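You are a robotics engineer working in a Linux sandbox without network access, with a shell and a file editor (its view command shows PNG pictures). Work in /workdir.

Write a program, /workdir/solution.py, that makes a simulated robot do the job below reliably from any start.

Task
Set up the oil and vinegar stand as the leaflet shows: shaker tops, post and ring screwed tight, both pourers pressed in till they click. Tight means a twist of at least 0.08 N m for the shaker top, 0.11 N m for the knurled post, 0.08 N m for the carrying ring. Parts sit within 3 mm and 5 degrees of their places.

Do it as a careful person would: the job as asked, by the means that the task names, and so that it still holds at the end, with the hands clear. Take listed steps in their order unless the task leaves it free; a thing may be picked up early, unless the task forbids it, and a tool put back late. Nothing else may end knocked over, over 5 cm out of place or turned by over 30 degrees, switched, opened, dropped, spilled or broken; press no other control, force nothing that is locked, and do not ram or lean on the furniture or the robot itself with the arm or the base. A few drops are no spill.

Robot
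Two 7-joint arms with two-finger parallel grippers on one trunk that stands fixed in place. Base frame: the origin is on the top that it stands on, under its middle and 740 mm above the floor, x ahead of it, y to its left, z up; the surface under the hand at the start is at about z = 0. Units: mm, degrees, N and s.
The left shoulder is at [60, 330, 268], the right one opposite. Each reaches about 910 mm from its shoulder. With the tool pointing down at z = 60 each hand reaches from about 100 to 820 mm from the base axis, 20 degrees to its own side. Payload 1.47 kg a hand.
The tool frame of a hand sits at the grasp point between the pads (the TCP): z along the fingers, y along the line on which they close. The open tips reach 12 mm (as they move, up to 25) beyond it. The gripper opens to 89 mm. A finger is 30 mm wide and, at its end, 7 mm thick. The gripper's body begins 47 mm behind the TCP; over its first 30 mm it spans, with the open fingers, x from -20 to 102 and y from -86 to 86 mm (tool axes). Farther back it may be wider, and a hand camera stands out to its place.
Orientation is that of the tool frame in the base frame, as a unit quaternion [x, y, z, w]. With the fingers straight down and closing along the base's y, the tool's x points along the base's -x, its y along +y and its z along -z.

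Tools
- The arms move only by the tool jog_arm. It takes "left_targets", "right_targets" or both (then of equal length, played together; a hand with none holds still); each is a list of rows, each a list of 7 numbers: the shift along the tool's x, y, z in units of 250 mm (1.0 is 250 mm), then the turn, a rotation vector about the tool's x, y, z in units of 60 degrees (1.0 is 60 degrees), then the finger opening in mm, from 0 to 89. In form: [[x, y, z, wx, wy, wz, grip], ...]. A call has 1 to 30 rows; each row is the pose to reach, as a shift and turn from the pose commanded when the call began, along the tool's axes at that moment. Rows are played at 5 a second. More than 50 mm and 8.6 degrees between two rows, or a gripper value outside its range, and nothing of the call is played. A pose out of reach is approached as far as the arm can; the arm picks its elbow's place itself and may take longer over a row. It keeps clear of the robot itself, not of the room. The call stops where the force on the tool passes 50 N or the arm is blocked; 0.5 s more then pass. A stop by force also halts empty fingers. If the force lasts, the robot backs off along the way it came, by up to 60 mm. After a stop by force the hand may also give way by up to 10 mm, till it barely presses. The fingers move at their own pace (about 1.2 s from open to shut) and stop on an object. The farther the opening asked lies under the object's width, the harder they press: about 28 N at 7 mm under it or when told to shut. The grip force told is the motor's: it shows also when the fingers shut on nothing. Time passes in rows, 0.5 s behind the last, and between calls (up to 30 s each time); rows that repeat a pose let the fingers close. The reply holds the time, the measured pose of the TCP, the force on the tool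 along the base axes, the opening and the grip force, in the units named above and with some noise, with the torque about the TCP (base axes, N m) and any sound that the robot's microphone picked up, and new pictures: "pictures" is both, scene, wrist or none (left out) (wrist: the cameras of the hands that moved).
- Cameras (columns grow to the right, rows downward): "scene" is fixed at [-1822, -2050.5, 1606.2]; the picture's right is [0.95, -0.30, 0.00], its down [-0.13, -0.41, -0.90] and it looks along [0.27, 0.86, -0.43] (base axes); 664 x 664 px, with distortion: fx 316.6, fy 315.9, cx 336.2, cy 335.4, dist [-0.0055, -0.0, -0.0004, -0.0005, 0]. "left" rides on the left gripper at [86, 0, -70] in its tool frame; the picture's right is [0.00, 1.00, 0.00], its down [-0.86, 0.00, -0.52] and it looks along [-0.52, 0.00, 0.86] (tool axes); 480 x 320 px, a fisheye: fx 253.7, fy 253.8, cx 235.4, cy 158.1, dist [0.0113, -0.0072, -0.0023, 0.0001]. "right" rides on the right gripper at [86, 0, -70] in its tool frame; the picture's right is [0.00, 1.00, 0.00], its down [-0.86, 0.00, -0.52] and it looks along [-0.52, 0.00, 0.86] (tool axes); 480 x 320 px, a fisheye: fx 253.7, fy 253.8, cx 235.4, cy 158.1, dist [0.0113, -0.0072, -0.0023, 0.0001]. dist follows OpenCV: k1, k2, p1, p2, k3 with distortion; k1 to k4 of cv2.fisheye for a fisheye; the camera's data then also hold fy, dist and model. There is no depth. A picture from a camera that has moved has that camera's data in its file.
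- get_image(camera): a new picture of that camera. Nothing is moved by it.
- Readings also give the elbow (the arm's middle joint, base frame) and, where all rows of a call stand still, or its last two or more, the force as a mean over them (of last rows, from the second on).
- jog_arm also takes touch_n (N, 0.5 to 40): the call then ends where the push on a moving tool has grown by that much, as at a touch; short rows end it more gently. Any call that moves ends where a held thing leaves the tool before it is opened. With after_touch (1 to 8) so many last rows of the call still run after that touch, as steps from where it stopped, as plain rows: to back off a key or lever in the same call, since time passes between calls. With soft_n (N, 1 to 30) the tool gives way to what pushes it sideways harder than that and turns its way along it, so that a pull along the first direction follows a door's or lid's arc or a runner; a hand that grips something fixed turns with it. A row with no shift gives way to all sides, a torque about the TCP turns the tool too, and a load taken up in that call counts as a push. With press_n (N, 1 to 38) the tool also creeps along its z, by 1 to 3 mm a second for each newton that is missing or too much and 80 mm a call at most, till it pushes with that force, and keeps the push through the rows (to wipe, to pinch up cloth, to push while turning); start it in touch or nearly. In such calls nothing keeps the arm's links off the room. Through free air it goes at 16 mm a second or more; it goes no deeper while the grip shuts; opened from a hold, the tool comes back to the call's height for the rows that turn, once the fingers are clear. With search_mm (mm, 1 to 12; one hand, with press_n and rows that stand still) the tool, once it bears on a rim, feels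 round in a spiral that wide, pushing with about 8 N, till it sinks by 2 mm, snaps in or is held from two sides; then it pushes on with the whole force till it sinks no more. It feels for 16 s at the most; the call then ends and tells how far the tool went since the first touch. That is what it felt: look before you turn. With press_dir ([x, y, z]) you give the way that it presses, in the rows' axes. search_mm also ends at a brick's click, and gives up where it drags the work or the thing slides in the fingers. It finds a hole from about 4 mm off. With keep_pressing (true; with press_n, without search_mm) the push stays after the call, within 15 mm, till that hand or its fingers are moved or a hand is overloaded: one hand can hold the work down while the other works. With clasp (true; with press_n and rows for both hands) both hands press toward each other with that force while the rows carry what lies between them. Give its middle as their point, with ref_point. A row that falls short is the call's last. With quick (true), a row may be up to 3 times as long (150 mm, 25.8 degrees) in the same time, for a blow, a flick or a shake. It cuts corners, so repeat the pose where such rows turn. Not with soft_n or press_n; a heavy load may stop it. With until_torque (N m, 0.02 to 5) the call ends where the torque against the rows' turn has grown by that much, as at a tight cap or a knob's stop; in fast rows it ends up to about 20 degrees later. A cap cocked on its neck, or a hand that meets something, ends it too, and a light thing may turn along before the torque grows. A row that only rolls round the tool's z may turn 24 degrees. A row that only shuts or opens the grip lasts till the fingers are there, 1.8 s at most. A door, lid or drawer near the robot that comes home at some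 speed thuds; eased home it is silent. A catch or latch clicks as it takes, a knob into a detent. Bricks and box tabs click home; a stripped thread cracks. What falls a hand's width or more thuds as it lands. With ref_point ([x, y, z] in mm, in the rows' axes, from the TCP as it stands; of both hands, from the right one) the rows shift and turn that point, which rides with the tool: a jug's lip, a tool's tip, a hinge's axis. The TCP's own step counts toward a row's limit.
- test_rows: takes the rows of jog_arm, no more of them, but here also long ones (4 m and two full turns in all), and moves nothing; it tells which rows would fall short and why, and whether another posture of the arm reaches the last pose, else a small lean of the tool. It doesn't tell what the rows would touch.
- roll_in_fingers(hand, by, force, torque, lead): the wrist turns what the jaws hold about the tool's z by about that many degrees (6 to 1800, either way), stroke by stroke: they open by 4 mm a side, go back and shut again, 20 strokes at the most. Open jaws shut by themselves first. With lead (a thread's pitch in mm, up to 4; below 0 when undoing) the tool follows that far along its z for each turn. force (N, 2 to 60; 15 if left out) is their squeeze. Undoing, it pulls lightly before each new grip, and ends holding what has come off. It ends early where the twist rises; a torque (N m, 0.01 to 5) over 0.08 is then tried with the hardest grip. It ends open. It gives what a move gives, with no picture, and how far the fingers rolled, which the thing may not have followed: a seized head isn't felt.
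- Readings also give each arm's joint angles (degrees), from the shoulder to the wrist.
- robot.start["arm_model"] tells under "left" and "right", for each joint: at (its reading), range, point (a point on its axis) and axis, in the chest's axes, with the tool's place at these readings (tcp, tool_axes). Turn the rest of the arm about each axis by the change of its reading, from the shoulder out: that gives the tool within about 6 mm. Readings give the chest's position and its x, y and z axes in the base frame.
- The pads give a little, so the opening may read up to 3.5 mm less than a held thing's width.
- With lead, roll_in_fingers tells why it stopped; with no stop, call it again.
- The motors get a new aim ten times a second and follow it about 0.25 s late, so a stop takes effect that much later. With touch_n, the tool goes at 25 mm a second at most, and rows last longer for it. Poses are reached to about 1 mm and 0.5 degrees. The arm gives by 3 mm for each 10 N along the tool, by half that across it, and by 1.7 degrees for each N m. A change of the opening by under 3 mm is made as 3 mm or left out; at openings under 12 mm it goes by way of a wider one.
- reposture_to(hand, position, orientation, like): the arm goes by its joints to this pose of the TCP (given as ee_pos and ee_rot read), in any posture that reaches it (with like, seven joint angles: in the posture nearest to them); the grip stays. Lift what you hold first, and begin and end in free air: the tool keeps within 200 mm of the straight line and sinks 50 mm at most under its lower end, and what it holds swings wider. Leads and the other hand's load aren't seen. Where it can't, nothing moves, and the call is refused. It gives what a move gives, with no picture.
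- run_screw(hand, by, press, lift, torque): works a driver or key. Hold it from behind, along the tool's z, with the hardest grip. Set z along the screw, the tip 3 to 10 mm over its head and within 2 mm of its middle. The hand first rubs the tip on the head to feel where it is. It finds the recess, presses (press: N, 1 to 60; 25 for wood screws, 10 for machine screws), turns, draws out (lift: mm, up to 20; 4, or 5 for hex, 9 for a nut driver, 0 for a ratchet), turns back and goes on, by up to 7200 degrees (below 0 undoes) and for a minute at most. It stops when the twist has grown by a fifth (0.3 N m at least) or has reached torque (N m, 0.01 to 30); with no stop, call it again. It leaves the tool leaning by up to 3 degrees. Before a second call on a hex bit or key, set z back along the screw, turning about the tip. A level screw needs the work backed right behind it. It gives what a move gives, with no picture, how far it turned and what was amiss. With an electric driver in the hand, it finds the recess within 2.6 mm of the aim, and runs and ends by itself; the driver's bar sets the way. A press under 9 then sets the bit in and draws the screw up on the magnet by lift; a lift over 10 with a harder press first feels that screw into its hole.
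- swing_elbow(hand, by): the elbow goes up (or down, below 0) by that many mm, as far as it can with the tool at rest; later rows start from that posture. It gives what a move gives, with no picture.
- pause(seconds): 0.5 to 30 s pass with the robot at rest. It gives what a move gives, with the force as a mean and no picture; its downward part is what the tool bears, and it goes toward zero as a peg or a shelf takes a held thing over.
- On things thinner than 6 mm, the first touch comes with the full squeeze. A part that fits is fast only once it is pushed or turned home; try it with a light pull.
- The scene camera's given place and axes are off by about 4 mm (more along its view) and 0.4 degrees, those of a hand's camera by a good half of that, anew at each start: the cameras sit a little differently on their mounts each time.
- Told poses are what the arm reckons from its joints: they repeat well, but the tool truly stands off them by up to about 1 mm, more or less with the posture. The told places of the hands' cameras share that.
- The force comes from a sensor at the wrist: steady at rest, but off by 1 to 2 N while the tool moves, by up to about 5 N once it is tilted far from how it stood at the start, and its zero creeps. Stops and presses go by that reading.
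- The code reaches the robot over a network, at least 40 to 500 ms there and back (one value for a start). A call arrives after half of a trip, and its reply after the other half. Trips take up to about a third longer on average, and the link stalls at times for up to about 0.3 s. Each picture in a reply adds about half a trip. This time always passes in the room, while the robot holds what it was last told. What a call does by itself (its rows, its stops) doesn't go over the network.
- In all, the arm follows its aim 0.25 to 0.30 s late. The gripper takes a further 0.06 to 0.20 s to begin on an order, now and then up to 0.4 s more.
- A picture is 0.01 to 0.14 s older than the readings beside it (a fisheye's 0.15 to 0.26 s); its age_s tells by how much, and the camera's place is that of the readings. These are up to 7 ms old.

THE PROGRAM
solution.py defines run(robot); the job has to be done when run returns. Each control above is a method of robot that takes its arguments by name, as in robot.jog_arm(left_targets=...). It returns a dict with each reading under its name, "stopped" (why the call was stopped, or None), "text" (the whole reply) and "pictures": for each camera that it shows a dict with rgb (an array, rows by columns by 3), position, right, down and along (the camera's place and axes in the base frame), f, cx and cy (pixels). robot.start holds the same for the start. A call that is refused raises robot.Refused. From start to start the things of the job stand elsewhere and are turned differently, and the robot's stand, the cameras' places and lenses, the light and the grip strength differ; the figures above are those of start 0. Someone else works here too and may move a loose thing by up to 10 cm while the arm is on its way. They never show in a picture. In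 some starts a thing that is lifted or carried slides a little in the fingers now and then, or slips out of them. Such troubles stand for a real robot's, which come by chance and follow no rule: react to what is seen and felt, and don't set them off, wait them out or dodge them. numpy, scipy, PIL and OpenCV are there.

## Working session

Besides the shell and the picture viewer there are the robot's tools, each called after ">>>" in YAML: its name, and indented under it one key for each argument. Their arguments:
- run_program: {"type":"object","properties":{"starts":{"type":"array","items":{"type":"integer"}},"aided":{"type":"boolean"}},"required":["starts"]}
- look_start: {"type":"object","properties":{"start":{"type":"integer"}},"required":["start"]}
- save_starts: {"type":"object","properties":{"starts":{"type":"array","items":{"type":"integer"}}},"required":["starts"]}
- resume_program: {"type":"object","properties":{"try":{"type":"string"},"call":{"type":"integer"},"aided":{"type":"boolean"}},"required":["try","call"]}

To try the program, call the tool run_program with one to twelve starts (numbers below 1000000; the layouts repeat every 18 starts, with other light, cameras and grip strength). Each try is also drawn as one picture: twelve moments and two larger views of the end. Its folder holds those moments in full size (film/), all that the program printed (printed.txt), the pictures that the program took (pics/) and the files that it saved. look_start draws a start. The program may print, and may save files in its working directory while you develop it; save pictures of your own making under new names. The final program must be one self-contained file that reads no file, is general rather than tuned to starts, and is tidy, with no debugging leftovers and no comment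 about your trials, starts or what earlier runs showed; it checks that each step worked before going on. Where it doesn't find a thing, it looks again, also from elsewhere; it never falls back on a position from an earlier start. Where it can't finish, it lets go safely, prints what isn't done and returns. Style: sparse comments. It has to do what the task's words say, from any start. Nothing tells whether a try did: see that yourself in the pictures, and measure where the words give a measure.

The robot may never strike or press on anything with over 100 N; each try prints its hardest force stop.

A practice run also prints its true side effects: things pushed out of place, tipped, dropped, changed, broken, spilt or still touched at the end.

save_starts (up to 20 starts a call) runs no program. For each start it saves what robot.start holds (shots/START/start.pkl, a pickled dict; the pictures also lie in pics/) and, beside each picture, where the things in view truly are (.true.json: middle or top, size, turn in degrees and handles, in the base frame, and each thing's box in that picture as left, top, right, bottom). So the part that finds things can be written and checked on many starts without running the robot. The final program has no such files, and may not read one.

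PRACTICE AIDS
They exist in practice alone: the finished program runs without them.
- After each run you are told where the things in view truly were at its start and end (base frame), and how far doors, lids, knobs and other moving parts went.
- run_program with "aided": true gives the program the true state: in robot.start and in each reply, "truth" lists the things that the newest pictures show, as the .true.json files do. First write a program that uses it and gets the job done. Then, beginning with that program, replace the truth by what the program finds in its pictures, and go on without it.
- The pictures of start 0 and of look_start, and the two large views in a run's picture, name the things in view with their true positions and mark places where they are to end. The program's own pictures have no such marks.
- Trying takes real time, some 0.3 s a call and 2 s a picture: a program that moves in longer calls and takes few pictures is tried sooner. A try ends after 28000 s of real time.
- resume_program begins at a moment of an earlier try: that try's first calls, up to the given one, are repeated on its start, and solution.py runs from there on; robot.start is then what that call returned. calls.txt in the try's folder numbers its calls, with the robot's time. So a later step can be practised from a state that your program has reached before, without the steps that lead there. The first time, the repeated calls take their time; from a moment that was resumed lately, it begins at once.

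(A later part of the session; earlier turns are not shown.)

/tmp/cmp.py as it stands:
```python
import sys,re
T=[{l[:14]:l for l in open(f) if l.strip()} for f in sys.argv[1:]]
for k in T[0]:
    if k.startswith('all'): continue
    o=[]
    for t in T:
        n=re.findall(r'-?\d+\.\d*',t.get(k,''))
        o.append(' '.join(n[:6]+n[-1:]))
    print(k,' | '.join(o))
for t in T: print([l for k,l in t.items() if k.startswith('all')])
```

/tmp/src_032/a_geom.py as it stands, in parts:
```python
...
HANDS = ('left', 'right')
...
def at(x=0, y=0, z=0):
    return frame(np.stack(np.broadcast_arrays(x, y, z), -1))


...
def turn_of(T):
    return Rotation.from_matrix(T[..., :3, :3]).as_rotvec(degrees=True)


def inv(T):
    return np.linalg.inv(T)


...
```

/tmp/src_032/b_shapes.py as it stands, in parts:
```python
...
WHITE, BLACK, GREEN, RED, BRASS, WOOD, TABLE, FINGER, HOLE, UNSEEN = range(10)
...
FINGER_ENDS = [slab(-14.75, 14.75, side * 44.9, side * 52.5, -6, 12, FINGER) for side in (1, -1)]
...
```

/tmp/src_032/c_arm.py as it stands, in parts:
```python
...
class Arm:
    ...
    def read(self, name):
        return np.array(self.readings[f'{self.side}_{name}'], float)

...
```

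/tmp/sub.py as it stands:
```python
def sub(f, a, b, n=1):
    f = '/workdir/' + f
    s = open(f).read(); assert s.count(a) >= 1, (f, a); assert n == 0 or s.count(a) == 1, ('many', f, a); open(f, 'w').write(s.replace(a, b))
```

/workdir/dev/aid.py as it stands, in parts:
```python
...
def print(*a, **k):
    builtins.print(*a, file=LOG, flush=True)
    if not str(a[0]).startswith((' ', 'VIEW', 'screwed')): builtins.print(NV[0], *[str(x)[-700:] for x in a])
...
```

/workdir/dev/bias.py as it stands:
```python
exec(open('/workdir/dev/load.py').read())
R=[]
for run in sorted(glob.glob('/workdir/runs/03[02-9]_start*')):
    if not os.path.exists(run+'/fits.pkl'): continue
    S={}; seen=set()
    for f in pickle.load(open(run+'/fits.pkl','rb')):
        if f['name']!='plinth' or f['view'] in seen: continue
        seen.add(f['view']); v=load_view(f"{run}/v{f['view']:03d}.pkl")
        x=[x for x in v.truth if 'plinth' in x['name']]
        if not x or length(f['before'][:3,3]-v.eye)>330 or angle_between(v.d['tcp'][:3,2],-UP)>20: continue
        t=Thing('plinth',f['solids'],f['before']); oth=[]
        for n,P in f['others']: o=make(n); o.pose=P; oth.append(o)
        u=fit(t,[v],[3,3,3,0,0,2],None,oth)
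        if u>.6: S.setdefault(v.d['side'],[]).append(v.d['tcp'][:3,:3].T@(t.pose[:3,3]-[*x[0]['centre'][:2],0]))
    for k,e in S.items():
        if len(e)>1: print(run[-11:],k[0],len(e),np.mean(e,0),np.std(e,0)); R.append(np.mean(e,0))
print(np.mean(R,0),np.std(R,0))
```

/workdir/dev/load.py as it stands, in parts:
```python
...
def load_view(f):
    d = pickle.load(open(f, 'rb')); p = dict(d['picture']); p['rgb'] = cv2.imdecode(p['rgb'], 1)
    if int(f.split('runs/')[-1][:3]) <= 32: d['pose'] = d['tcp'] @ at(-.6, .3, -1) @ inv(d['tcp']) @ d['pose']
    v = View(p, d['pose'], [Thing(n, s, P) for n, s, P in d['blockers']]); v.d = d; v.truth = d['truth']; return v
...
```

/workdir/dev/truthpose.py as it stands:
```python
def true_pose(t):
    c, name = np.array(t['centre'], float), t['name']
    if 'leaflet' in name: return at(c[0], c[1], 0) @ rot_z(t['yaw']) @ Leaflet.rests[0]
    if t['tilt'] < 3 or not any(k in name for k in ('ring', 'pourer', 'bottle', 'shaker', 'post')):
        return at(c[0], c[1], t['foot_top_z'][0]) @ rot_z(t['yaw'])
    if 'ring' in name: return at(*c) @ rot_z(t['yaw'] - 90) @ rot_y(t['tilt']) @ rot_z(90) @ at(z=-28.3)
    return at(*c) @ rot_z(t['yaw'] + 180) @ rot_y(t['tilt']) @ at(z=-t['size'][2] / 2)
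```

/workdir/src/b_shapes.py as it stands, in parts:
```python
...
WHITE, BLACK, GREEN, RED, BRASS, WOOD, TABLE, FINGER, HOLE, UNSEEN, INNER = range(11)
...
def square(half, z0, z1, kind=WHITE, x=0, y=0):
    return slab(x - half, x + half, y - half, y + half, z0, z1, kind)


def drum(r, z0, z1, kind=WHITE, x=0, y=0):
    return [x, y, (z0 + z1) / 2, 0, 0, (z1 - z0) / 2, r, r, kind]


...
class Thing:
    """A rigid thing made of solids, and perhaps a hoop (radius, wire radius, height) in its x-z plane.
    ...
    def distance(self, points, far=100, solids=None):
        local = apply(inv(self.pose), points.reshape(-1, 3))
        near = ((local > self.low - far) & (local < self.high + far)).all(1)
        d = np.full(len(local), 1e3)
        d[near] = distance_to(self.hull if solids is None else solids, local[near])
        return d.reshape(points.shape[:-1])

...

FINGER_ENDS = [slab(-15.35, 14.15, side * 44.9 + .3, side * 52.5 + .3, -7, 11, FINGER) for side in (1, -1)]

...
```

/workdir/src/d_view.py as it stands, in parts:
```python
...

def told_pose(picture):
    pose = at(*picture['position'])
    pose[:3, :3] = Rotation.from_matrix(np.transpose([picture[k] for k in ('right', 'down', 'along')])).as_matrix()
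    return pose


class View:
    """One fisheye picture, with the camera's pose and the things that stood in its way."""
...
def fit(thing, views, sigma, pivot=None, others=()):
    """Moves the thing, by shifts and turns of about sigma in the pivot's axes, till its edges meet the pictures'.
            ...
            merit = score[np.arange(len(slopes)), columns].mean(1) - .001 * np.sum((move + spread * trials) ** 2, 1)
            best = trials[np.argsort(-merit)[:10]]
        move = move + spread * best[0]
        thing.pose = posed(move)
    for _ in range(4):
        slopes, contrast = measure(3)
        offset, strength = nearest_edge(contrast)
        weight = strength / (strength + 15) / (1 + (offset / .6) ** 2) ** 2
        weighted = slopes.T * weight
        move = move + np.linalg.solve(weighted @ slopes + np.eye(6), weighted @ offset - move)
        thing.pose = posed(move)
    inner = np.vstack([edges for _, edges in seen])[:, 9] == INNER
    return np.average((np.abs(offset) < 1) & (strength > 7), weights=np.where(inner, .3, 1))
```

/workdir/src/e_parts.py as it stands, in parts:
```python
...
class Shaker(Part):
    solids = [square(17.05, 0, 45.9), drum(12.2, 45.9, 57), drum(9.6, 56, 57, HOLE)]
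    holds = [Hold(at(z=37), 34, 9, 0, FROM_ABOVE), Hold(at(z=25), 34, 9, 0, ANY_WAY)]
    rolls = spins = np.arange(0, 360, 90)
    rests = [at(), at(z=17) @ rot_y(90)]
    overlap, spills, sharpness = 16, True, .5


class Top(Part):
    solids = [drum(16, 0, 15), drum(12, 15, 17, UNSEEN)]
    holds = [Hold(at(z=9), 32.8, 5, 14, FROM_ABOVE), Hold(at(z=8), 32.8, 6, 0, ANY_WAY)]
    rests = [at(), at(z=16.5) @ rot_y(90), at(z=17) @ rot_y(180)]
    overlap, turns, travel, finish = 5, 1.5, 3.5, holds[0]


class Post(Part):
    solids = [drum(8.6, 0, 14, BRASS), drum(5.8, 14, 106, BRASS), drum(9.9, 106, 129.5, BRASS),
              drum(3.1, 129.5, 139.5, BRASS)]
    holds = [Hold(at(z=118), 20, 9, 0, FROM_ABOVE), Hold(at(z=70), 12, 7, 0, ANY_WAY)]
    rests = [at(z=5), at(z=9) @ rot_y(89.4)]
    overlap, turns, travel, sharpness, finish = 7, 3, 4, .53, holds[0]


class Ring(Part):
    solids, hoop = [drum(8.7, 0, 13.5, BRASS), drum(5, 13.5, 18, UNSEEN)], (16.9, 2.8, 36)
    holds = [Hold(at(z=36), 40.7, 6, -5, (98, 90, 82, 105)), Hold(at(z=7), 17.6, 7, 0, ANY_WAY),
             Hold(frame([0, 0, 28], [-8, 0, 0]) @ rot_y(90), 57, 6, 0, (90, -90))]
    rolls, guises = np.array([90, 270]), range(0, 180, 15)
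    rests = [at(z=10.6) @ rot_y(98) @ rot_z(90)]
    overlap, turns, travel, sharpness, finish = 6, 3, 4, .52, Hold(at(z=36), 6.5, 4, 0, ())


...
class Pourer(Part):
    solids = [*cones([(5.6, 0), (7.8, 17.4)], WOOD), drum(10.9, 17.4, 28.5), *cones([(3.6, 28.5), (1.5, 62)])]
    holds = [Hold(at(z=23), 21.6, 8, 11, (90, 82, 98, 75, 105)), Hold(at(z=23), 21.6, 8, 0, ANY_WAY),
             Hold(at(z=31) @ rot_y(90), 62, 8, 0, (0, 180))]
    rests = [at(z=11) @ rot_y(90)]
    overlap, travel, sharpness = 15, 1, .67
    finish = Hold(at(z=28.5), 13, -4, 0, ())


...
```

```bash
cd /workdir; export OMP_NUM_THREADS=1; cat > /tmp/e.py <<'E'
exec(open('/tmp/sub.py').read())
sub('src/e_parts.py', "solids = [square(17.05, 0, 45.9),", "solids = [square(17.05, .6, 45.9),")
sub('src/e_parts.py', "solids = [drum(16, 0, 15), drum(12, 15, 17, UNSEEN)]", "solids = [drum(15.9, 0, 14.6), drum(12, 14.6, 17, UNSEEN)]")
sub('src/e_parts.py', "[drum(8.6, 0, 14, BRASS), drum(5.8, 14, 106, BRASS), drum(9.9, 106, 129.5, BRASS),\n              drum(3.1, 129.5, 139.5, BRASS)]", "[drum(9.8, 0, 14.5, BRASS), drum(5.8, 14.5, 106, BRASS), drum(9.9, 106, 129, BRASS),\n              drum(3.1, 129, 139.5, BRASS)]")
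sub('src/e_parts.py', "(16.9, 2.8, 36)", "(16.9, 3, 36)")
sub('src/e_parts.py', "[(5.6, 0), (7.8, 17.4)]", "[(5.9, 0), (8.1, 17.4)]")
sub('src/e_parts.py', "[(3.6, 28.5), (1.5, 62)]", "[(3.8, 28.5), (1.7, 62)]")
E
python /tmp/e.py; (time python dev/resid.py 030 032) 2>&1 | tail -70
```

```text
pepper rim z56 r10 in       n  357 med -0.06 strong 0.93 hit 0.86 |                                      
pepper rim z57 r10 in       n  997 med  0.28 strong 0.92 hit 0.77 | n  556 med  0.20 strong 0.81 hit 0.66
pepper rim z57 r12          n  364 med -0.18 strong 0.84 hit 0.60 | n  293 med -0.11 strong 0.92 hit 0.84
pepper rim z57 r12 in       n  922 med -0.16 strong 0.94 hit 0.75 | n  422 med -0.09 strong 0.94 hit 0.79
pepper side z0 r17          n  608 med -0.02 strong 0.94 hit 0.75 | n  456 med -0.02 strong 0.96 hit 0.88
pepper side z25 r12 in      n  123 med  0.09 strong 0.99 hit 0.87 | n   72 med  0.72 strong 0.67 hit 0.12
pepper side z25 r17         n  702 med -0.04 strong 0.93 hit 0.81 | n  271 med -0.06 strong 0.89 hit 0.78
pepper side z50 r10 in      n   75 med  0.30 strong 0.95 hit 0.83 |                                      
pepper side z50 r12 in      n  217 med -0.13 strong 1.00 hit 0.71 | n  116 med -0.08 strong 0.82 hit 0.34
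post   rim z0 r10           n  183 med  0.04 strong 0.99 hit 0.95 | n  215 med  0.01 strong 0.95 hit 0.88
post   rim z106 r10         n  218 med -0.05 strong 0.95 hit 0.86 | n  144 med -0.04 strong 0.92 hit 0.81
post   rim z106 r10 in      n  126 med  0.20 strong 0.87 hit 0.71 | n   82 med  0.29 strong 0.56 hit 0.38
post   rim z129 r10         n  461 med -0.32 strong 0.99 hit 0.71 | n  219 med -0.40 strong 0.97 hit 0.47
post   rim z129 r10 in      n  250 med -0.86 strong 0.96 hit 0.15 | n  188 med -0.45 strong 0.81 hit 0.32
post   rim z129 r3 in       n  115 med  0.12 strong 0.95 hit 0.69 | n   76 med -0.04 strong 0.97 hit 0.61
post   rim z14 r10          n  356 med  0.27 strong 0.99 hit 0.82 | n  215 med -0.14 strong 1.00 hit 0.96
post   rim z14 r10 in       n  223 med  0.89 strong 0.93 hit 0.52 | n  152 med  0.47 strong 0.98 hit 0.74
post   rim z14 r6 in        n  200 med -0.55 strong 0.81 hit 0.56 | n  132 med -0.72 strong 0.61 hit 0.32
post   rim z140 r3          n  110 med -0.03 strong 0.97 hit 0.89 | n  102 med -0.10 strong 1.00 hit 0.68
post   rim z140 r3 in       n  134 med -0.19 strong 0.99 hit 0.84 |                                      
post   side z0 r10          n  172 med -0.12 strong 1.00 hit 1.00 | n  210 med -0.16 strong 1.00 hit 0.99
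post   side z0 r6 in        n  240 med  0.16 strong 0.93 hit 0.84 | n  154 med  0.28 strong 0.90 hit 0.81
post   side z100 r10        n  438 med -0.13 strong 0.99 hit 0.92 | n  148 med  0.02 strong 0.32 hit 0.29
post   side z125 r10        n   70 med -0.09 strong 1.00 hit 0.96 |                                      
post   side z125 r3 in      n  188 med  0.37 strong 0.98 hit 0.46 | n  112 med  0.10 strong 0.99 hit 0.36
post   side z25 r6          n  456 med -0.01 strong 1.00 hit 0.93 | n  331 med -0.03 strong 0.94 hit 0.87
post   side z25 r6 in       n  140 med  0.21 strong 0.93 hit 0.60 | n   63 med  0.25 strong 0.92 hit 0.46
post   side z50 r6          n  559 med -0.10 strong 1.00 hit 0.97 | n  404 med -0.10 strong 0.93 hit 0.82
post   side z75 r6          n  432 med  0.02 strong 0.94 hit 0.80 | n  358 med -0.04 strong 0.96 hit 0.87
pourer rim z17 r11          n  384 med -0.03 strong 0.97 hit 0.90 | n  304 med -0.10 strong 0.98 hit 0.88
pourer rim z28 r11          n  400 med -0.06 strong 0.89 hit 0.76 | n  302 med -0.19 strong 0.97 hit 0.70
pourer rim z28 r11 in       n  251 med  0.02 strong 0.98 hit 0.96 | n  261 med  0.04 strong 1.00 hit 0.97
pourer side z0 r11          n  152 med -0.09 strong 0.95 hit 0.78 | n   84 med -0.24 strong 0.85 hit 0.57
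pourer side z0 r6                                                 | n   96 med  0.05 strong 0.99 hit 0.85
pourer side z0 r7           n   87 med  0.11 strong 0.99 hit 0.92 | n  102 med  0.29 strong 0.87 hit 0.64
pourer side z25 r11         n   86 med -0.03 strong 0.94 hit 0.70 |                                      
pourer side z25 r3          n  266 med  0.10 strong 0.91 hit 0.68 | n  228 med  0.32 strong 1.00 hit 0.74
pourer side z25 r3 in       n   84 med  0.29 strong 0.95 hit 0.86 | n   94 med  0.26 strong 1.00 hit 0.91
pourer side z25 r4 in       n   85 med -0.19 strong 0.88 hit 0.55 | n   96 med  0.04 strong 1.00 hit 0.84
pourer side z50 r2          n  247 med  0.16 strong 0.98 hit 0.66 | n  252 med  0.31 strong 0.96 hit 0.56
ring   hoop in              n 1091 med  0.23 strong 0.99 hit 0.74 | n  538 med  0.44 strong 0.98 hit 0.55
ring   hoop in in           n  160 med  0.10 strong 0.91 hit 0.64 |                                      
ring   hoop out             n  990 med  0.13 strong 1.00 hit 0.92 | n  464 med  0.03 strong 0.80 hit 0.66
ring   hoop out in          n  204 med  0.13 strong 0.95 hit 0.71 |                                      
ring   rim z0 r9            n  300 med  0.02 strong 0.89 hit 0.81 | n  129 med  0.09 strong 1.00 hit 0.98
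ring   rim z14 r9           n  332 med  0.17 strong 0.89 hit 0.70 | n  176 med  0.14 strong 0.82 hit 0.58
ring   rim z14 r9 in        n  222 med  0.61 strong 0.92 hit 0.42 | n   99 med -0.62 strong 0.95 hit 0.19
ring   side z0 r9           n  306 med -0.04 strong 1.00 hit 0.95 | n  128 med  0.02 strong 1.00 hit 0.99
salt   rim z1 r17           n  271 med -0.44 strong 0.88 hit 0.64 | n  315 med -0.21 strong 1.00 hit 0.73
salt   rim z46 r12 in       n  689 med -0.02 strong 0.83 hit 0.50 | n  326 med  0.13 strong 0.83 hit 0.42
salt   rim z46 r17          n 1488 med  0.01 strong 0.86 hit 0.77 | n  344 med -0.17 strong 0.94 hit 0.71
salt   rim z46 r17 in       n  737 med  0.18 strong 0.88 hit 0.80 | n  319 med  0.19 strong 0.79 hit 0.57
salt   rim z56 r10          n  450 med -0.17 strong 1.00 hit 0.94 |                                      
salt   rim z57 r10          n 1127 med  0.17 strong 1.00 hit 0.97 | n  466 med  0.15 strong 0.97 hit 0.79
salt   rim z57 r10 in                                             | n   97 med  0.07 strong 1.00 hit 0.97
salt   rim z57 r12          n  443 med  0.08 strong 0.98 hit 0.92 | n  344 med  0.00 strong 0.96 hit 0.83
salt   rim z57 r12 in       n  992 med -0.05 strong 0.94 hit 0.82 | n  373 med -0.09 strong 0.96 hit 0.83
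salt   side z0 r17          n  622 med -0.01 strong 0.90 hit 0.77 | n  460 med  0.09 strong 0.86 hit 0.81
salt   side z25 r12 in      n  154 med  0.41 strong 0.84 hit 0.35 | n   74 med  0.01 strong 1.00 hit 0.74
salt   side z25 r17         n  810 med  0.02 strong 0.92 hit 0.79 | n  218 med  0.07 strong 0.96 hit 0.90
salt   side z50 r10         n   86 med  0.05 strong 1.00 hit 0.99 |                                      
salt   side z50 r12 in      n  252 med -0.26 strong 0.95 hit 0.63 | n  114 med -0.08 strong 0.96 hit 0.42
top    rim z0 r16           n  521 med  0.51 strong 0.91 hit 0.60 | n  716 med  0.20 strong 0.96 hit 0.72
top    rim z15 r16          n  779 med -0.21 strong 0.97 hit 0.87 | n  894 med -0.03 strong 0.97 hit 0.78
top    rim z15 r16 in       n  383 med -0.38 strong 1.00 hit 0.85 | n  505 med -0.45 strong 0.88 hit 0.25
top    side z0 r16          n  312 med -0.37 strong 0.93 hit 0.50 | n  420 med  0.17 strong 0.90 hit 0.55

real	0m17.878s
user	0m17.463s
sys	0m0.361s
```

```bash
cd /workdir; export OMP_NUM_THREADS=1; cat dev/cal.py | head -45; cat runs/032_start4/printed.txt | head -30
```

```text
exec(open('/workdir/dev/load.py').read())
exec(open('/workdir/dev/truthpose.py').read())
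def gn(items, x0=np.zeros(6), sigma=np.array([3,3,4,.4,.4,.4]), n=8):
    # items: (view, thing); correction D in camera frame applied to every view
    x = np.zeros(6); base = [v.pose.copy() for v, _ in items]
    E = [v.visible_edges(t, v.others.get(t.name, [])) for v, t in items]
    for it in range(n):
        A = np.diag(1 / sigma ** 2); b = -x / sigma ** 2
        for (v, t), P, e in zip(items, base, E):
            if len(e) < 20: continue
            v.pose = P @ frame(x[:3], x[3:]); uv, nn, c = v.across_edges(t.pose, e, 4); off, st = nearest_edge(c)
            J = []
            for k in range(6):
                d = x.copy(); d[k] += .01; v.pose = P @ frame(d[:3], d[3:]); J.append(np.sum((v.project(apply(t.pose, e[:, :3])) - uv) * nn, 1) / .01)
            J = np.array(J).T; w = st / (st + 15) / (1 + (off / (2 if it < 4 else .7)) ** 2) ** 2 * .1
            A = A + (J.T * w) @ J; b = b + (J.T * w) @ off
        x = x + np.linalg.solve(A, b)
    for (v, t), P in zip(items, base): v.pose = P
    return x, np.sqrt(np.diag(np.linalg.inv(A)))
for run in sys.argv[1:]:
  for folder in sorted(glob.glob(f'/workdir/runs/{run}*')):
    vs = views(os.path.basename(folder) + '/')if False else [load_view(f) for f in sorted(glob.glob(folder + '/v???.pkl'))]
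    for side in HANDS:
        items = []; errs = []
        for v in vs:
            if v.d['side'] != side: continue
            ts = []
            for t in v.truth:
                th = make(t['name'])
                if th is None: continue
                th.pose = true_pose(t); ts.append(th)
            v.others = {t.name: [o for o in ts if o is not t] for t in ts}
            for t in ts:
                if 'plinth' in t.name and length(t.middle - v.eye) < 480:
                    items.append((v, t)); p = t.pose.copy(); s = fit(t, [v], [3, 3, 0, 0, 0, 1], others=v.others[t.name])
                    if s > .55: errs.append(np.r_[(t.pose - p)[:3, 3] @ v.d['tcp'][:3, :3], length(t.middle - v.eye), v.d['tcp'][2, 2]])
                    t.pose = p
        if len(items) < 3: continue
        x, s = gn(items); errs = np.array(errs); v = items[-1][0]
        told = inv(told_pose(v.d['picture'])) @ v.pose
        print(os.path.basename(folder), side, len(items), 'fingers', told[:3, 3], turn_of(told), 'resid', x, 'err(tool)', errs[errs[:, 4] < -.9].mean(0)[:4], errs[errs[:, 4] < -.9].std(0)[:2])
23 reposture_to was refused: it found no way there; nothing moved
27 lose shaker top in pick [ 400.9 -414.4   16.5] truth [388.0, -405.0, 9.0] -164.0 180 err [12.9 -9.4  7.5]
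27 the shaker top is not where it was
29 refound shaker top False 2 [ 389.7 -400.1    8.5] 0.0 truth [388.0, -401.0, 9.0] -159.0 180 err [ 1.7  0.9 -0.5]
32 lose shaker top in check_seated [192.2 -96.4  85.5] truth [192.0, -98.0, 85.0] -16.0 175 err [0.2 1.6 0.5]
32 the shaker top is not where it was
34 refound shaker top True 2 [192.2 -97.9  79.5] 4.0 truth [192.0, -98.0, 85.0] -16.0 175 err [ 0.2  0.1 -5.5]
35 the shaker top is not tight
36 the shaker top is not tight
37 the shaker top is not tight
38 the shaker top is not tight
39 the shaker top is not tight
40 the shaker top is not tight
40 giving up at shaker top
40 cpu 242.101913002
```

```bash
cd /workdir; export OMP_NUM_THREADS=1; cat > /tmp/e.py <<'E'
exec(open('/tmp/sub.py').read())
sub('src/e_parts.py', "square(17.05, .6, 45.9)", "square(17.05, .9, 45.9)")
sub('src/e_parts.py', "drum(15.9, 0, 14.6), drum(12, 14.6, 17, UNSEEN)", "drum(15.9, -.3, 14.4), drum(12, 14.4, 17, UNSEEN)")
sub('src/e_parts.py', "[drum(9.8, 0, 14.5, BRASS), drum(5.8, 14.5, 106, BRASS), drum(9.9, 106, 129, BRASS),\n              drum(3.1, 129, 139.5, BRASS)]", "[drum(9.7, 0, 14.8, BRASS), drum(5.8, 14.8, 106, BRASS), drum(9.8, 106, 128.6, BRASS),\n              drum(3.2, 128.6, 139.5, BRASS)]")
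sub('src/e_parts.py', "(16.9, 3, 36)", "(16.8, 3.15, 36)")
E
python /tmp/e.py; (python dev/evalfit.py 030 032 > /tmp/c.txt &  python dev/bias.py > /tmp/bias.txt; wait); python /tmp/cmp.py /tmp/b.txt /tmp/c.txt; cat /tmp/bias.txt; cat /tmp/c.txt
```

```text
block pick     0.62 0.89 0.24 0.85 0.97 2.9 0.0 | 0.63 0.89 0.24 0.85 0.88 2.1 0.0
bottle bring   0.80 0.89 0.33 0.62 0.95 1.9 0.0 | 0.78 0.89 0.33 0.55 0.96 1.9 0.0
bottle check   0.68 0.81 0.27 0.45 1.19 1.7 0.9 | 0.69 0.80 0.25 0.43 1.17 1.8 0.8
bottle held    0.62 0.74 0.00 0.00 1.12 1.9 0.7 | 0.59 0.74 0.00 0.00 1.16 1.8 0.8
bottle pick    0.61 0.75 0.20 0.46 0.81 3.6 0.0 | 0.62 0.75 0.21 0.48 0.79 3.1 0.0
pepper bring   0.65 0.74 0.27 0.49 1.24 1.9 0.0 | 0.62 0.74 0.26 0.48 0.92 1.8 0.0
pepper check   0.70 0.82 0.26 0.51 1.63 4.2 1.7 | 0.72 0.82 0.27 0.55 1.30 3.8 1.7
pepper held    0.65 0.72 0.00 0.00 1.19 2.0 2.6 | 0.64 0.74 0.00 0.00 1.10 2.0 2.0
pepper pick    0.51 0.78 0.21 0.42 0.82 1.3 0.0 | 0.37 0.80 0.22 0.45 0.58 0.9 0.0
plinth bring   0.70 0.83 0.19 0.44 0.77 1.7 0.0 | 0.70 0.83 0.19 0.43 0.78 1.8 0.0
plinth check   0.71 0.83 0.19 0.43 0.80 1.8 0.0 | 0.74 0.83 0.19 0.45 0.81 1.8 0.0
plinth pick    0.71 0.84 0.22 0.74 1.17 3.7 0.0 | 0.70 0.84 0.23 0.67 1.19 3.7 0.0
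plinth reach   0.64 0.81 0.18 0.37 0.91 1.9 0.0 | 0.58 0.82 0.17 0.33 0.99 1.9 0.0
post bring     0.54 0.63 0.06 0.13 1.74 2.3 0.0 | 0.52 0.66 0.06 0.14 1.82 2.6 0.0
post check     0.65 0.74 0.12 0.23 1.27 3.0 1.2 | 0.74 0.86 0.11 0.23 0.86 2.8 0.8
post held      0.54 0.64 0.00 0.00 1.48 4.1 1.8 | 0.66 0.74 0.00 0.00 1.33 4.4 1.3
post pick      0.62 0.75 0.14 0.29 1.15 3.6 1.6 | 0.68 0.81 0.16 0.37 1.14 3.4 1.6
post reach     0.63 0.70 0.15 0.38 0.87 1.5 0.0 | 0.77 0.86 0.16 0.36 0.89 1.4 0.0
pourer check   0.64 0.74 0.24 0.50 2.05 3.6 0.8 | 0.72 0.80 0.23 0.48 2.04 3.5 0.8
pourer held    0.49 0.64 0.00 0.00 1.14 1.7 1.1 | 0.63 0.72 0.00 0.00 1.15 1.7 1.0
pourer pick    0.51 0.73 0.19 0.82 1.53 2.6 0.0 | 0.47 0.73 0.17 0.72 1.53 2.5 0.0
pourer reach   0.64 0.76 0.19 0.51 0.83 1.7 0.0 | 0.67 0.79 0.19 0.45 0.84 1.7 0.0
ring check     0.56 0.65 0.11 0.36 2.32 3.8 0.9 | 0.59 0.79 0.12 0.33 2.27 3.6 1.1
ring held      0.40 0.56 0.00 0.00 0.77 2.0 2.3 | 0.62 0.80 0.00 0.00 0.85 1.9 1.9
ring pick      0.78 0.82 0.07 0.18 0.76 1.7 0.0 | 0.83 0.89 0.07 0.19 0.74 1.6 0.0
ring reach     0.43 0.60 0.08 0.24 2.01 3.9 0.0 | 0.60 0.69 0.08 0.21 1.85 3.9 0.0
salt bring     0.71 0.80 0.22 0.39 1.30 1.9 0.0 | 0.70 0.80 0.21 0.35 1.01 1.7 0.0
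salt check     0.83 0.88 0.18 0.42 0.88 1.8 0.9 | 0.78 0.87 0.18 0.43 0.86 1.6 0.9
salt held      0.47 0.76 0.00 0.00 1.21 5.5 1.8 | 0.64 0.79 0.00 0.00 0.91 1.5 1.2
salt pick      0.51 0.79 0.14 0.34 0.77 1.3 0.0 | 0.51 0.81 0.15 0.30 0.56 1.2 0.0
top bring      0.72 0.88 0.11 0.25 1.41 2.2 0.0 | 0.79 0.88 0.11 0.23 1.20 1.8 0.0
top check      0.55 0.78 0.17 0.37 1.47 4.1 1.1 | 0.54 0.78 0.18 0.43 1.47 3.6 1.0
top held       0.65 0.77 0.00 0.00 1.22 4.2 4.1 | 0.62 0.75 0.00 0.00 1.70 3.8 4.2
top pick       0.44 0.67 0.13 0.59 1.00 1.8 0.0 | 0.64 0.75 0.14 0.60 1.05 1.6 0.0
top reach      0.49 0.71 0.24 0.55 0.80 1.8 0.0 | 0.58 0.74 0.23 0.52 0.93 1.9 0.0
top searc      0.87 0.91 0.21 0.61 1.24 2.2 0.0 | 0.89 0.91 0.23 0.66 1.51 2.8 0.0
['all [0.77 1.16 0.15 0.03 0.09 0.29 0.33] 50.98485612869263\n']
['all [ 0.8   1.12  0.15 -0.01  0.09  0.16  0.29] 49.91909670829773\n']
/030_start0 r 4 [-0.56 -0.39  1.48] [0.31 0.16 0.17]
/030_start0 l 20 [-0.21 -0.31  0.46] [0.6  0.49 0.53]
/030_start1 l 8 [ 0.17 -0.24 -0.19] [0.79 0.88 0.37]
/030_start1 r 2 [-0.24  0.5   0.75] [0.05 0.08 0.19]
/030_start2 l 5 [-0.19  0.01 -0.51] [0.11 0.3  0.64]
/030_start3 r 10 [ 0.31 -0.02  0.4 ] [0.43 0.45 0.4 ]
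/030_start3 l 19 [-0.23  0.54  0.96] [0.54 0.45 0.36]
/032_start1 l 14 [-0.37  0.36  0.45] [0.87 0.91 1.34]
032_start10 l 25 [0.2  0.29 1.09] [0.44 0.36 0.75]
032_start10 r 5 [0.26 0.41 0.74] [0.2  0.45 0.63]
032_start11 r 9 [-0.38  0.43  0.56] [0.57 0.51 0.47]
032_start11 l 4 [-0.33 -0.15 -0.07] [0.3  0.48 0.31]
032_start12 l 7 [-0.11 -0.69  1.08] [0.76 0.26 0.44]
032_start12 r 7 [-0.41 -0.81  0.75] [0.41 0.62 0.46]
032_start13 l 19 [-0.31  0.04  0.87] [0.34 0.62 0.78]
032_start13 r 5 [ 0.22 -0.26  0.91] [0.27 0.71 0.37]
/032_start2 l 13 [-0.11 -0.29  0.38] [0.51 0.59 0.58]
/032_start2 r 14 [-0.2   0.3   1.14] [0.84 0.73 0.59]
/032_start4 l 9 [-0.36  0.36  0.31] [0.66 1.07 1.14]
/032_start4 r 6 [-0.64 -0.39  0.94] [0.61 0.75 0.34]
/032_start5 l 18 [-0.37  0.47  0.93] [0.38 0.6  0.89]
/032_start5 r 7 [ 0.46 -0.17  1.05] [0.48 0.39 0.53]
/032_start6 l 19 [-0.11  0.18  0.55] [0.48 0.29 0.42]
/032_start6 r 2 [ 0.25 -0.54  0.66] [0.06 0.07 0.27]
/032_start7 l 18 [-0.32 -0.41  0.84] [0.63 0.41 0.59]
/032_start8 l 14 [-0.25  0.47  0.86] [0.48 0.51 0.48]
/032_start8 r 9 [0.3  0.19 0.61] [0.79 0.38 0.18]
[-0.13 -0.    0.67] [0.29 0.39 0.42]
block pick     n 21 support min 0.63 mean 0.89 | absent mean 0.24 max 0.85 | err mean 0.88 max 2.1 bias [ 0.3  0.1 -0. ] tilt 0.0 0.0
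bottle bring   n 15 support min 0.78 mean 0.89 | absent mean 0.33 max 0.55 | err mean 0.96 max 1.9 bias [-0.   0.3  0.7] tilt 0.0 0.0
bottle check   n 16 support min 0.69 mean 0.80 | absent mean 0.25 max 0.43 | err mean 1.17 max 1.8 bias [ 0.6  0.1 -0.5] tilt 0.3 0.8
bottle held    n 16 support min 0.59 mean 0.74 | absent mean 0.00 max 0.00 | err mean 1.16 max 1.8 bias [ 0.5  0.2 -0.8] tilt 0.5 0.8
bottle pick    n 19 support min 0.62 mean 0.75 | absent mean 0.21 max 0.48 | err mean 0.79 max 3.1 bias [-0.3  0.2 -0. ] tilt 0.0 0.0
pepper bring   n 11 support min 0.62 mean 0.74 | absent mean 0.26 max 0.48 | err mean 0.92 max 1.8 bias [0.  0.3 0.5] tilt 0.0 0.0
pepper check   n 15 support min 0.72 mean 0.82 | absent mean 0.27 max 0.55 | err mean 1.30 max 3.8 bias [ 0.  -0.1  0.9] tilt 0.7 1.7
pepper held    n 15 support min 0.64 mean 0.74 | absent mean 0.00 max 0.00 | err mean 1.10 max 2.0 bias [-0.7  0.2 -0.3] tilt 1.2 2.0
pepper pick    n 20 support min 0.37 mean 0.80 | absent mean 0.22 max 0.45 | err mean 0.58 max 0.9 bias [-0.1  0.   0. ] tilt 0.0 0.0
plinth bring   n 30 support min 0.70 mean 0.83 | absent mean 0.19 max 0.43 | err mean 0.78 max 1.8 bias [-0.3  0.   0.2] tilt 0.0 0.0
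plinth check   n 30 support min 0.74 mean 0.83 | absent mean 0.19 max 0.45 | err mean 0.81 max 1.8 bias [ 0.1 -0.   0.2] tilt 0.0 0.0
plinth pick    n 26 support min 0.70 mean 0.84 | absent mean 0.23 max 0.67 | err mean 1.19 max 3.7 bias [-0.5  0.1  0.3] tilt 0.0 0.0
plinth reach   n 26 support min 0.58 mean 0.82 | absent mean 0.17 max 0.33 | err mean 0.99 max 1.9 bias [0.1 0.1 0.2] tilt 0.0 0.0
post bring     n  9 support min 0.52 mean 0.66 | absent mean 0.06 max 0.14 | err mean 1.82 max 2.6 bias [-0.4  0.2  1.6] tilt 0.0 0.0
post check     n 17 support min 0.74 mean 0.86 | absent mean 0.11 max 0.23 | err mean 0.86 max 2.8 bias [0.4 0.1 0.1] tilt 0.5 0.8
post held      n 16 support min 0.66 mean 0.74 | absent mean 0.00 max 0.00 | err mean 1.33 max 4.4 bias [-0.3 -0.   0.6] tilt 0.7 1.3
post pick      n 15 support min 0.68 mean 0.81 | absent mean 0.16 max 0.37 | err mean 1.14 max 3.4 bias [-0.6 -0.3  0.4] tilt 0.1 1.6
post reach     n  9 support min 0.77 mean 0.86 | absent mean 0.16 max 0.36 | err mean 0.89 max 1.4 bias [0.2 0.2 0.5] tilt 0.0 0.0
pourer check   n 15 support min 0.72 mean 0.80 | absent mean 0.23 max 0.48 | err mean 2.04 max 3.5 bias [-0.5  0.1  0.6] tilt 0.5 0.8
pourer held    n 15 support min 0.63 mean 0.72 | absent mean 0.00 max 0.00 | err mean 1.15 max 1.7 bias [-0.5  0.3 -0.7] tilt 0.4 1.0
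pourer pick    n 19 support min 0.47 mean 0.73 | absent mean 0.17 max 0.72 | err mean 1.53 max 2.5 bias [-0.7  0.2 -0. ] tilt 0.0 0.0
pourer reach   n 16 support min 0.67 mean 0.79 | absent mean 0.19 max 0.45 | err mean 0.84 max 1.7 bias [ 0.6 -0.1  0.1] tilt 0.0 0.0
ring check     n 17 support min 0.59 mean 0.79 | absent mean 0.12 max 0.33 | err mean 2.27 max 3.6 bias [-0.2  0.   1.2] tilt 0.4 1.1
ring held      n  9 support min 0.62 mean 0.80 | absent mean 0.00 max 0.00 | err mean 0.85 max 1.9 bias [-0.2  0.3 -0.4] tilt 0.5 1.9
ring pick      n  9 support min 0.83 mean 0.89 | absent mean 0.07 max 0.19 | err mean 0.74 max 1.6 bias [-0.5 -0.   0.3] tilt 0.0 0.0
ring reach     n  9 support min 0.60 mean 0.69 | absent mean 0.08 max 0.21 | err mean 1.85 max 3.9 bias [1.3 0.1 1.2] tilt 0.0 0.0
salt bring     n 14 support min 0.70 mean 0.80 | absent mean 0.21 max 0.35 | err mean 1.01 max 1.7 bias [-0.2  0.1  0.6] tilt 0.0 0.0
salt check     n 15 support min 0.78 mean 0.87 | absent mean 0.18 max 0.43 | err mean 0.86 max 1.6 bias [ 0.  -0.  -0.1] tilt 0.3 0.9
salt held      n 16 support min 0.64 mean 0.79 | absent mean 0.00 max 0.00 | err mean 0.91 max 1.5 bias [-0.3  0.3 -0.6] tilt 0.8 1.2
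salt pick      n 18 support min 0.51 mean 0.81 | absent mean 0.15 max 0.30 | err mean 0.56 max 1.2 bias [0.2 0.2 0. ] tilt 0.0 0.0
top bring      n 13 support min 0.79 mean 0.88 | absent mean 0.11 max 0.23 | err mean 1.20 max 1.8 bias [ 0.3 -0.1  0.6] tilt 0.0 0.0
top check      n 28 support min 0.54 mean 0.78 | absent mean 0.18 max 0.43 | err mean 1.47 max 3.6 bias [ 0.5 -0.1 -0.4] tilt 0.5 1.0
top held       n 24 support min 0.62 mean 0.75 | absent mean 0.00 max 0.00 | err mean 1.70 max 3.8 bias [ 0.6  0.2 -1. ] tilt 2.3 4.2
top pick       n 23 support min 0.64 mean 0.75 | absent mean 0.14 max 0.60 | err mean 1.05 max 1.6 bias [0.1 0.  0.7] tilt 0.0 0.0
top reach      n 24 support min 0.58 mean 0.74 | absent mean 0.23 max 0.52 | err mean 0.93 max 1.9 bias [-0.2  0.2  0.4] tilt 0.0 0.0
top searc      n  5 support min 0.89 mean 0.91 | absent mean 0.23 max 0.66 | err mean 1.51 max 2.8 bias [ 0.1 -0.7  0.8] tilt 0.0 0.0
all [ 0.8   1.12  0.15 -0.01  0.09  0.16  0.29] 49.91909670829773
```

```bash
cd /workdir; export OMP_NUM_THREADS=1; cat > dev/recal.py <<'E'
exec(open('/workdir/dev/load.py').read())
R=[]
for run in sorted(glob.glob('/workdir/runs/03[02-9]_start*')):
    vs=[load_view(f) for f in sorted(glob.glob(run+'/v???.pkl'))]
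    for side in HANDS:
        mine=[v for v in vs if v.d['side']==side]
        op=[v for v in mine if v.d['width']>88][:5]
        if len(op)<3: continue
        told=inv(op[0].d['tcp'])@told_pose(op[0].d['picture'])
        old=inv(mine[-1].d['tcp'])@mine[-1].pose
        fv=[]
        for v in op:
            p=dict(v.d['picture']); p['rgb']=cv2.imdecode(p['rgb'],1); fv.append(View(p,told))
        fingers=Thing('fingers',FINGER_ENDS,at()); u=fit(fingers,fv,[2,2,3.5,.2,.2,.2],told)
        new=inv(fingers.pose)@told
        R.append((new-old)[:3,3]); print(run[-11:],side[0],len(op),round(u,2),R[-1],turn_of(new@inv(old)))
print(np.mean(R,0),np.std(R,0))
E
python dev/recal.py
```

```text
/030_start0 r 5 0.6 [ 0.12  0.07 -0.37] [ 0.02 -0.13  0.03]
/030_start1 l 5 0.64 [ 0.19 -0.22 -0.22] [-0.05 -0.16 -0.11]
/030_start1 r 5 0.64 [ 0.09 -0.12 -0.16] [-0.04 -0.12 -0.03]
/030_start2 l 5 0.64 [ 0.08 -0.11 -0.38] [-0.03 -0.06 -0.02]
/030_start3 l 5 0.65 [-0.07  0.15 -0.53] [0.03 0.01 0.07]
/032_start1 l 5 0.65 [ 0.15 -0.17 -0.26] [-0.   -0.12 -0.09]
/032_start1 r 5 0.66 [ 0.07 -0.13 -0.32] [-0.06 -0.06 -0.02]
032_start10 r 5 0.65 [ 0.13 -0.17 -0.18] [-0.05 -0.15 -0.06]
032_start11 l 5 0.71 [ 0.06  0.19 -0.3 ] [ 0.09 -0.01  0.03]
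032_start11 r 5 0.64 [-0.22  0.29 -0.54] [0.13 0.06 0.04]
032_start12 l 5 0.68 [-0.12 -0.59 -0.58] [-0.21  0.1  -0.14]
032_start12 r 5 0.64 [ 0.11 -0.55 -0.74] [-0.22  0.03 -0.12]
032_start13 l 5 0.64 [ 0.04 -0.34 -0.41] [-0.13 -0.07 -0.09]
032_start13 r 3 0.64 [ 0.15 -0.12 -0.25] [-0.03 -0.19 -0.05]
/032_start2 l 5 0.61 [ 0.16 -0.13 -0.3 ] [-0.06 -0.09  0.02]
/032_start2 r 5 0.61 [ 0.2  -0.2  -0.45] [-0.05 -0.08 -0.03]
/032_start4 l 5 0.62 [-0.08 -0.18 -0.57] [-0.12  0.04  0.07]
/032_start4 r 5 0.6 [-0.13 -0.1  -0.54] [-0.04  0.06 -0.05]
/032_start5 r 4 0.64 [ 0.1  -0.19 -0.45] [-0.07 -0.07 -0.06]
/032_start6 r 4 0.66 [ 0.15  0.18 -0.17] [-0.05 -0.28  0.17]
/032_start7 r 3 0.63 [-0.09 -0.26 -0.38] [-0.18  0.04 -0.  ]
/032_start8 l 5 0.63 [ 0.18 -0.11 -0.22] [-0.   -0.18 -0.07]
/032_start8 r 5 0.66 [ 0.49 -0.06 -0.23] [-0.08 -0.26 -0.02]
/032_start9 l 5 0.65 [ 0.08 -0.04 -0.49] [-0.05 -0.03  0.05]
/032_start9 r 5 0.63 [-0.09  0.1  -0.46] [ 0.01 -0.01  0.05]
[ 0.07 -0.11 -0.38] [0.14 0.2  0.15]
```

```bash
cd /workdir; export OMP_NUM_THREADS=1; cat > /tmp/e.py <<'E'
exec(open('/tmp/sub.py').read())
sub('src/b_shapes.py', "side * 44.9 + .3, side * 52.5 + .3, -7, 11, FINGER", "side * 44.9 + .4, side * 52.5 + .4, -7.3, 10.7, FINGER")
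sub('dev/load.py', "at(-.6, .3, -1)", "at(-.55, .3, -1.65)")
sub('src/d_view.py', """        weighted = slopes.T * weight
        move =""", """        weighted = slopes.T * weight
        # A shift of all edges outward or inward may be blur, so it tells little of the distance.
        weighted -= np.outer(weighted.sum(1), weight) / (weight.sum() + SWELL ** -2)
        move =""")
sub('src/d_view.py', "def told_pose(picture):", "SWELL = .3\n\n\ndef told_pose(picture):")
E
python /tmp/e.py
cat > /tmp/p0.py <<'E'
SWELL=.001
def sig(f, th):
    return [1.5-abs(f['pivot'][2,2]), .3, 2, .3, 3, .5] if f['held'] else f['sigma']
E
cat > /tmp/p1.py <<'E'
def sig(f, th):
    return [1.5-abs(f['pivot'][2,2]), .3, 2, .3, 3, .5] if f['held'] else f['sigma']
E
(PATCH=/tmp/p0.py python dev/evalfit.py 030 032 > /tmp/d.txt &  PATCH=/tmp/p1.py python dev/evalfit.py 030 032 > /tmp/e.txt; wait); python /tmp/cmp.py /tmp/c.txt /tmp/d.txt /tmp/e.txt
```

```text
block pick     0.63 0.89 0.24 0.85 0.88 2.1 0.0 | 0.63 0.88 0.25 0.88 0.81 2.0 0.0 | 0.63 0.89 0.25 0.87 0.80 1.9 0.0
bottle bring   0.78 0.89 0.33 0.55 0.96 1.9 0.0 | 0.65 0.87 0.34 0.69 0.72 1.6 0.0 | 0.65 0.87 0.35 0.69 0.74 1.6 0.0
bottle check   0.69 0.80 0.25 0.43 1.17 1.8 0.8 | 0.72 0.81 0.25 0.41 1.31 2.0 0.9 | 0.68 0.81 0.25 0.45 1.13 1.5 1.0
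bottle held    0.59 0.74 0.00 0.00 1.16 1.8 0.8 | 0.58 0.73 0.00 0.00 1.98 3.1 1.1 | 0.61 0.73 0.00 0.00 2.02 3.1 1.1
bottle pick    0.62 0.75 0.21 0.48 0.79 3.1 0.0 | 0.63 0.73 0.21 0.50 0.99 3.7 0.0 | 0.64 0.74 0.21 0.49 0.97 3.2 0.0
pepper bring   0.62 0.74 0.26 0.48 0.92 1.8 0.0 | 0.63 0.74 0.23 0.45 0.97 1.6 0.0 | 0.61 0.73 0.23 0.48 0.95 1.6 0.0
pepper check   0.72 0.82 0.27 0.55 1.30 3.8 1.7 | 0.71 0.82 0.25 0.56 1.05 3.4 1.8 | 0.69 0.82 0.24 0.46 0.90 1.9 1.8
pepper held    0.64 0.74 0.00 0.00 1.10 2.0 2.0 | 0.63 0.69 0.00 0.00 1.83 2.9 2.6 | 0.57 0.66 0.00 0.00 2.20 3.6 2.9
pepper pick    0.37 0.80 0.22 0.45 0.58 0.9 0.0 | 0.41 0.81 0.22 0.37 0.67 1.3 0.0 | 0.41 0.81 0.23 0.39 0.67 1.3 0.0
plinth bring   0.70 0.83 0.19 0.43 0.78 1.8 0.0 | 0.72 0.83 0.19 0.45 0.81 2.2 0.0 | 0.72 0.82 0.19 0.43 0.80 2.2 0.0
plinth check   0.74 0.83 0.19 0.45 0.81 1.8 0.0 | 0.74 0.84 0.19 0.44 0.76 1.6 0.0 | 0.75 0.84 0.19 0.44 0.76 1.8 0.0
plinth pick    0.70 0.84 0.23 0.67 1.19 3.7 0.0 | 0.67 0.84 0.22 0.69 1.49 4.1 0.0 | 0.67 0.83 0.22 0.69 1.52 4.2 0.0
plinth reach   0.58 0.82 0.17 0.33 0.99 1.9 0.0 | 0.68 0.82 0.17 0.30 0.91 2.1 0.0 | 0.66 0.82 0.17 0.30 0.93 2.2 0.0
post bring     0.52 0.66 0.06 0.14 1.82 2.6 0.0 | 0.51 0.63 0.05 0.16 1.66 2.3 0.0 | 0.49 0.62 0.05 0.16 1.79 2.5 0.0
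post check     0.74 0.86 0.11 0.23 0.86 2.8 0.8 | 0.75 0.86 0.11 0.22 0.79 2.7 0.9 | 0.74 0.86 0.11 0.22 0.93 2.7 0.8
post held      0.66 0.74 0.00 0.00 1.33 4.4 1.3 | 0.67 0.76 0.00 0.00 1.48 4.4 1.6 | 0.69 0.75 0.00 0.00 1.54 4.4 1.6
post pick      0.68 0.81 0.16 0.37 1.14 3.4 1.6 | 0.69 0.82 0.14 0.41 1.25 3.5 1.6 | 0.68 0.81 0.13 0.38 1.25 3.5 1.6
post reach     0.77 0.86 0.16 0.36 0.89 1.4 0.0 | 0.76 0.85 0.15 0.35 0.87 1.2 0.0 | 0.76 0.85 0.16 0.38 0.88 1.2 0.0
pourer check   0.72 0.80 0.23 0.48 2.04 3.5 0.8 | 0.69 0.80 0.23 0.47 2.20 3.8 0.8 | 0.69 0.80 0.22 0.48 2.21 3.8 0.8
pourer held    0.63 0.72 0.00 0.00 1.15 1.7 1.0 | 0.63 0.73 0.00 0.00 1.68 2.0 0.9 | 0.64 0.73 0.00 0.00 1.57 2.0 0.8
pourer pick    0.47 0.73 0.17 0.72 1.53 2.5 0.0 | 0.39 0.74 0.17 0.59 1.70 2.8 0.0 | 0.39 0.74 0.17 0.62 1.70 2.8 0.0
pourer reach   0.67 0.79 0.19 0.45 0.84 1.7 0.0 | 0.68 0.80 0.19 0.44 0.70 1.5 0.0 | 0.70 0.80 0.18 0.45 0.68 1.4 0.0
ring check     0.59 0.79 0.12 0.33 2.27 3.6 1.1 | 0.62 0.78 0.12 0.33 2.36 3.8 1.1 | 0.62 0.78 0.12 0.32 2.33 3.8 1.1
ring held      0.62 0.80 0.00 0.00 0.85 1.9 1.9 | 0.62 0.80 0.00 0.00 1.25 2.5 2.2 | 0.63 0.81 0.00 0.00 1.18 2.6 2.4
ring pick      0.83 0.89 0.07 0.19 0.74 1.6 0.0 | 0.79 0.88 0.07 0.17 0.87 1.9 0.0 | 0.77 0.87 0.07 0.16 0.85 1.9 0.0
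ring reach     0.60 0.69 0.08 0.21 1.85 3.9 0.0 | 0.65 0.69 0.08 0.19 1.84 3.8 0.0 | 0.63 0.69 0.07 0.20 1.80 3.8 0.0
salt bring     0.70 0.80 0.21 0.35 1.01 1.7 0.0 | 0.70 0.79 0.22 0.35 1.07 1.9 0.0 | 0.69 0.79 0.21 0.34 1.10 1.9 0.0
salt check     0.78 0.87 0.18 0.43 0.86 1.6 0.9 | 0.81 0.88 0.18 0.43 1.07 1.5 0.9 | 0.82 0.88 0.18 0.43 1.05 1.8 0.7
salt held      0.64 0.79 0.00 0.00 0.91 1.5 1.2 | 0.39 0.71 0.00 0.00 2.31 6.8 2.7 | 0.33 0.67 0.00 0.00 2.69 6.2 2.5
salt pick      0.51 0.81 0.15 0.30 0.56 1.2 0.0 | 0.50 0.82 0.15 0.36 0.52 1.5 0.0 | 0.49 0.82 0.15 0.36 0.52 1.6 0.0
top bring      0.79 0.88 0.11 0.23 1.20 1.8 0.0 | 0.78 0.88 0.10 0.21 1.13 1.8 0.0 | 0.80 0.89 0.10 0.19 1.12 1.8 0.0
top check      0.54 0.78 0.18 0.43 1.47 3.6 1.0 | 0.54 0.78 0.17 0.38 1.56 2.7 0.9 | 0.55 0.79 0.17 0.40 1.64 2.8 0.7
top held       0.62 0.75 0.00 0.00 1.70 3.8 4.2 | 0.50 0.73 0.00 0.00 2.53 3.5 5.6 | 0.52 0.73 0.00 0.00 2.52 3.5 5.6
top pick       0.64 0.75 0.14 0.60 1.05 1.6 0.0 | 0.65 0.75 0.14 0.68 1.13 1.9 0.0 | 0.67 0.75 0.14 0.61 1.12 1.9 0.0
top reach      0.58 0.74 0.23 0.52 0.93 1.9 0.0 | 0.64 0.74 0.24 0.69 1.09 2.4 0.0 | 0.61 0.74 0.24 0.67 1.08 2.4 0.0
top searc      0.89 0.91 0.23 0.66 1.51 2.8 0.0 | 0.86 0.90 0.25 0.73 1.64 3.4 0.0 | 0.86 0.91 0.26 0.73 1.64 3.4 0.0
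['all [ 0.8   1.12  0.15 -0.01  0.09  0.16  0.29] 49.91909670829773\n']
['all [ 0.79  1.28  0.15 -0.08  0.1  -0.13  0.3 ] 49.041072845458984\n']
['all [ 0.79  1.3   0.15 -0.08  0.1  -0.13  0.31] 48.73826336860657\n']
```

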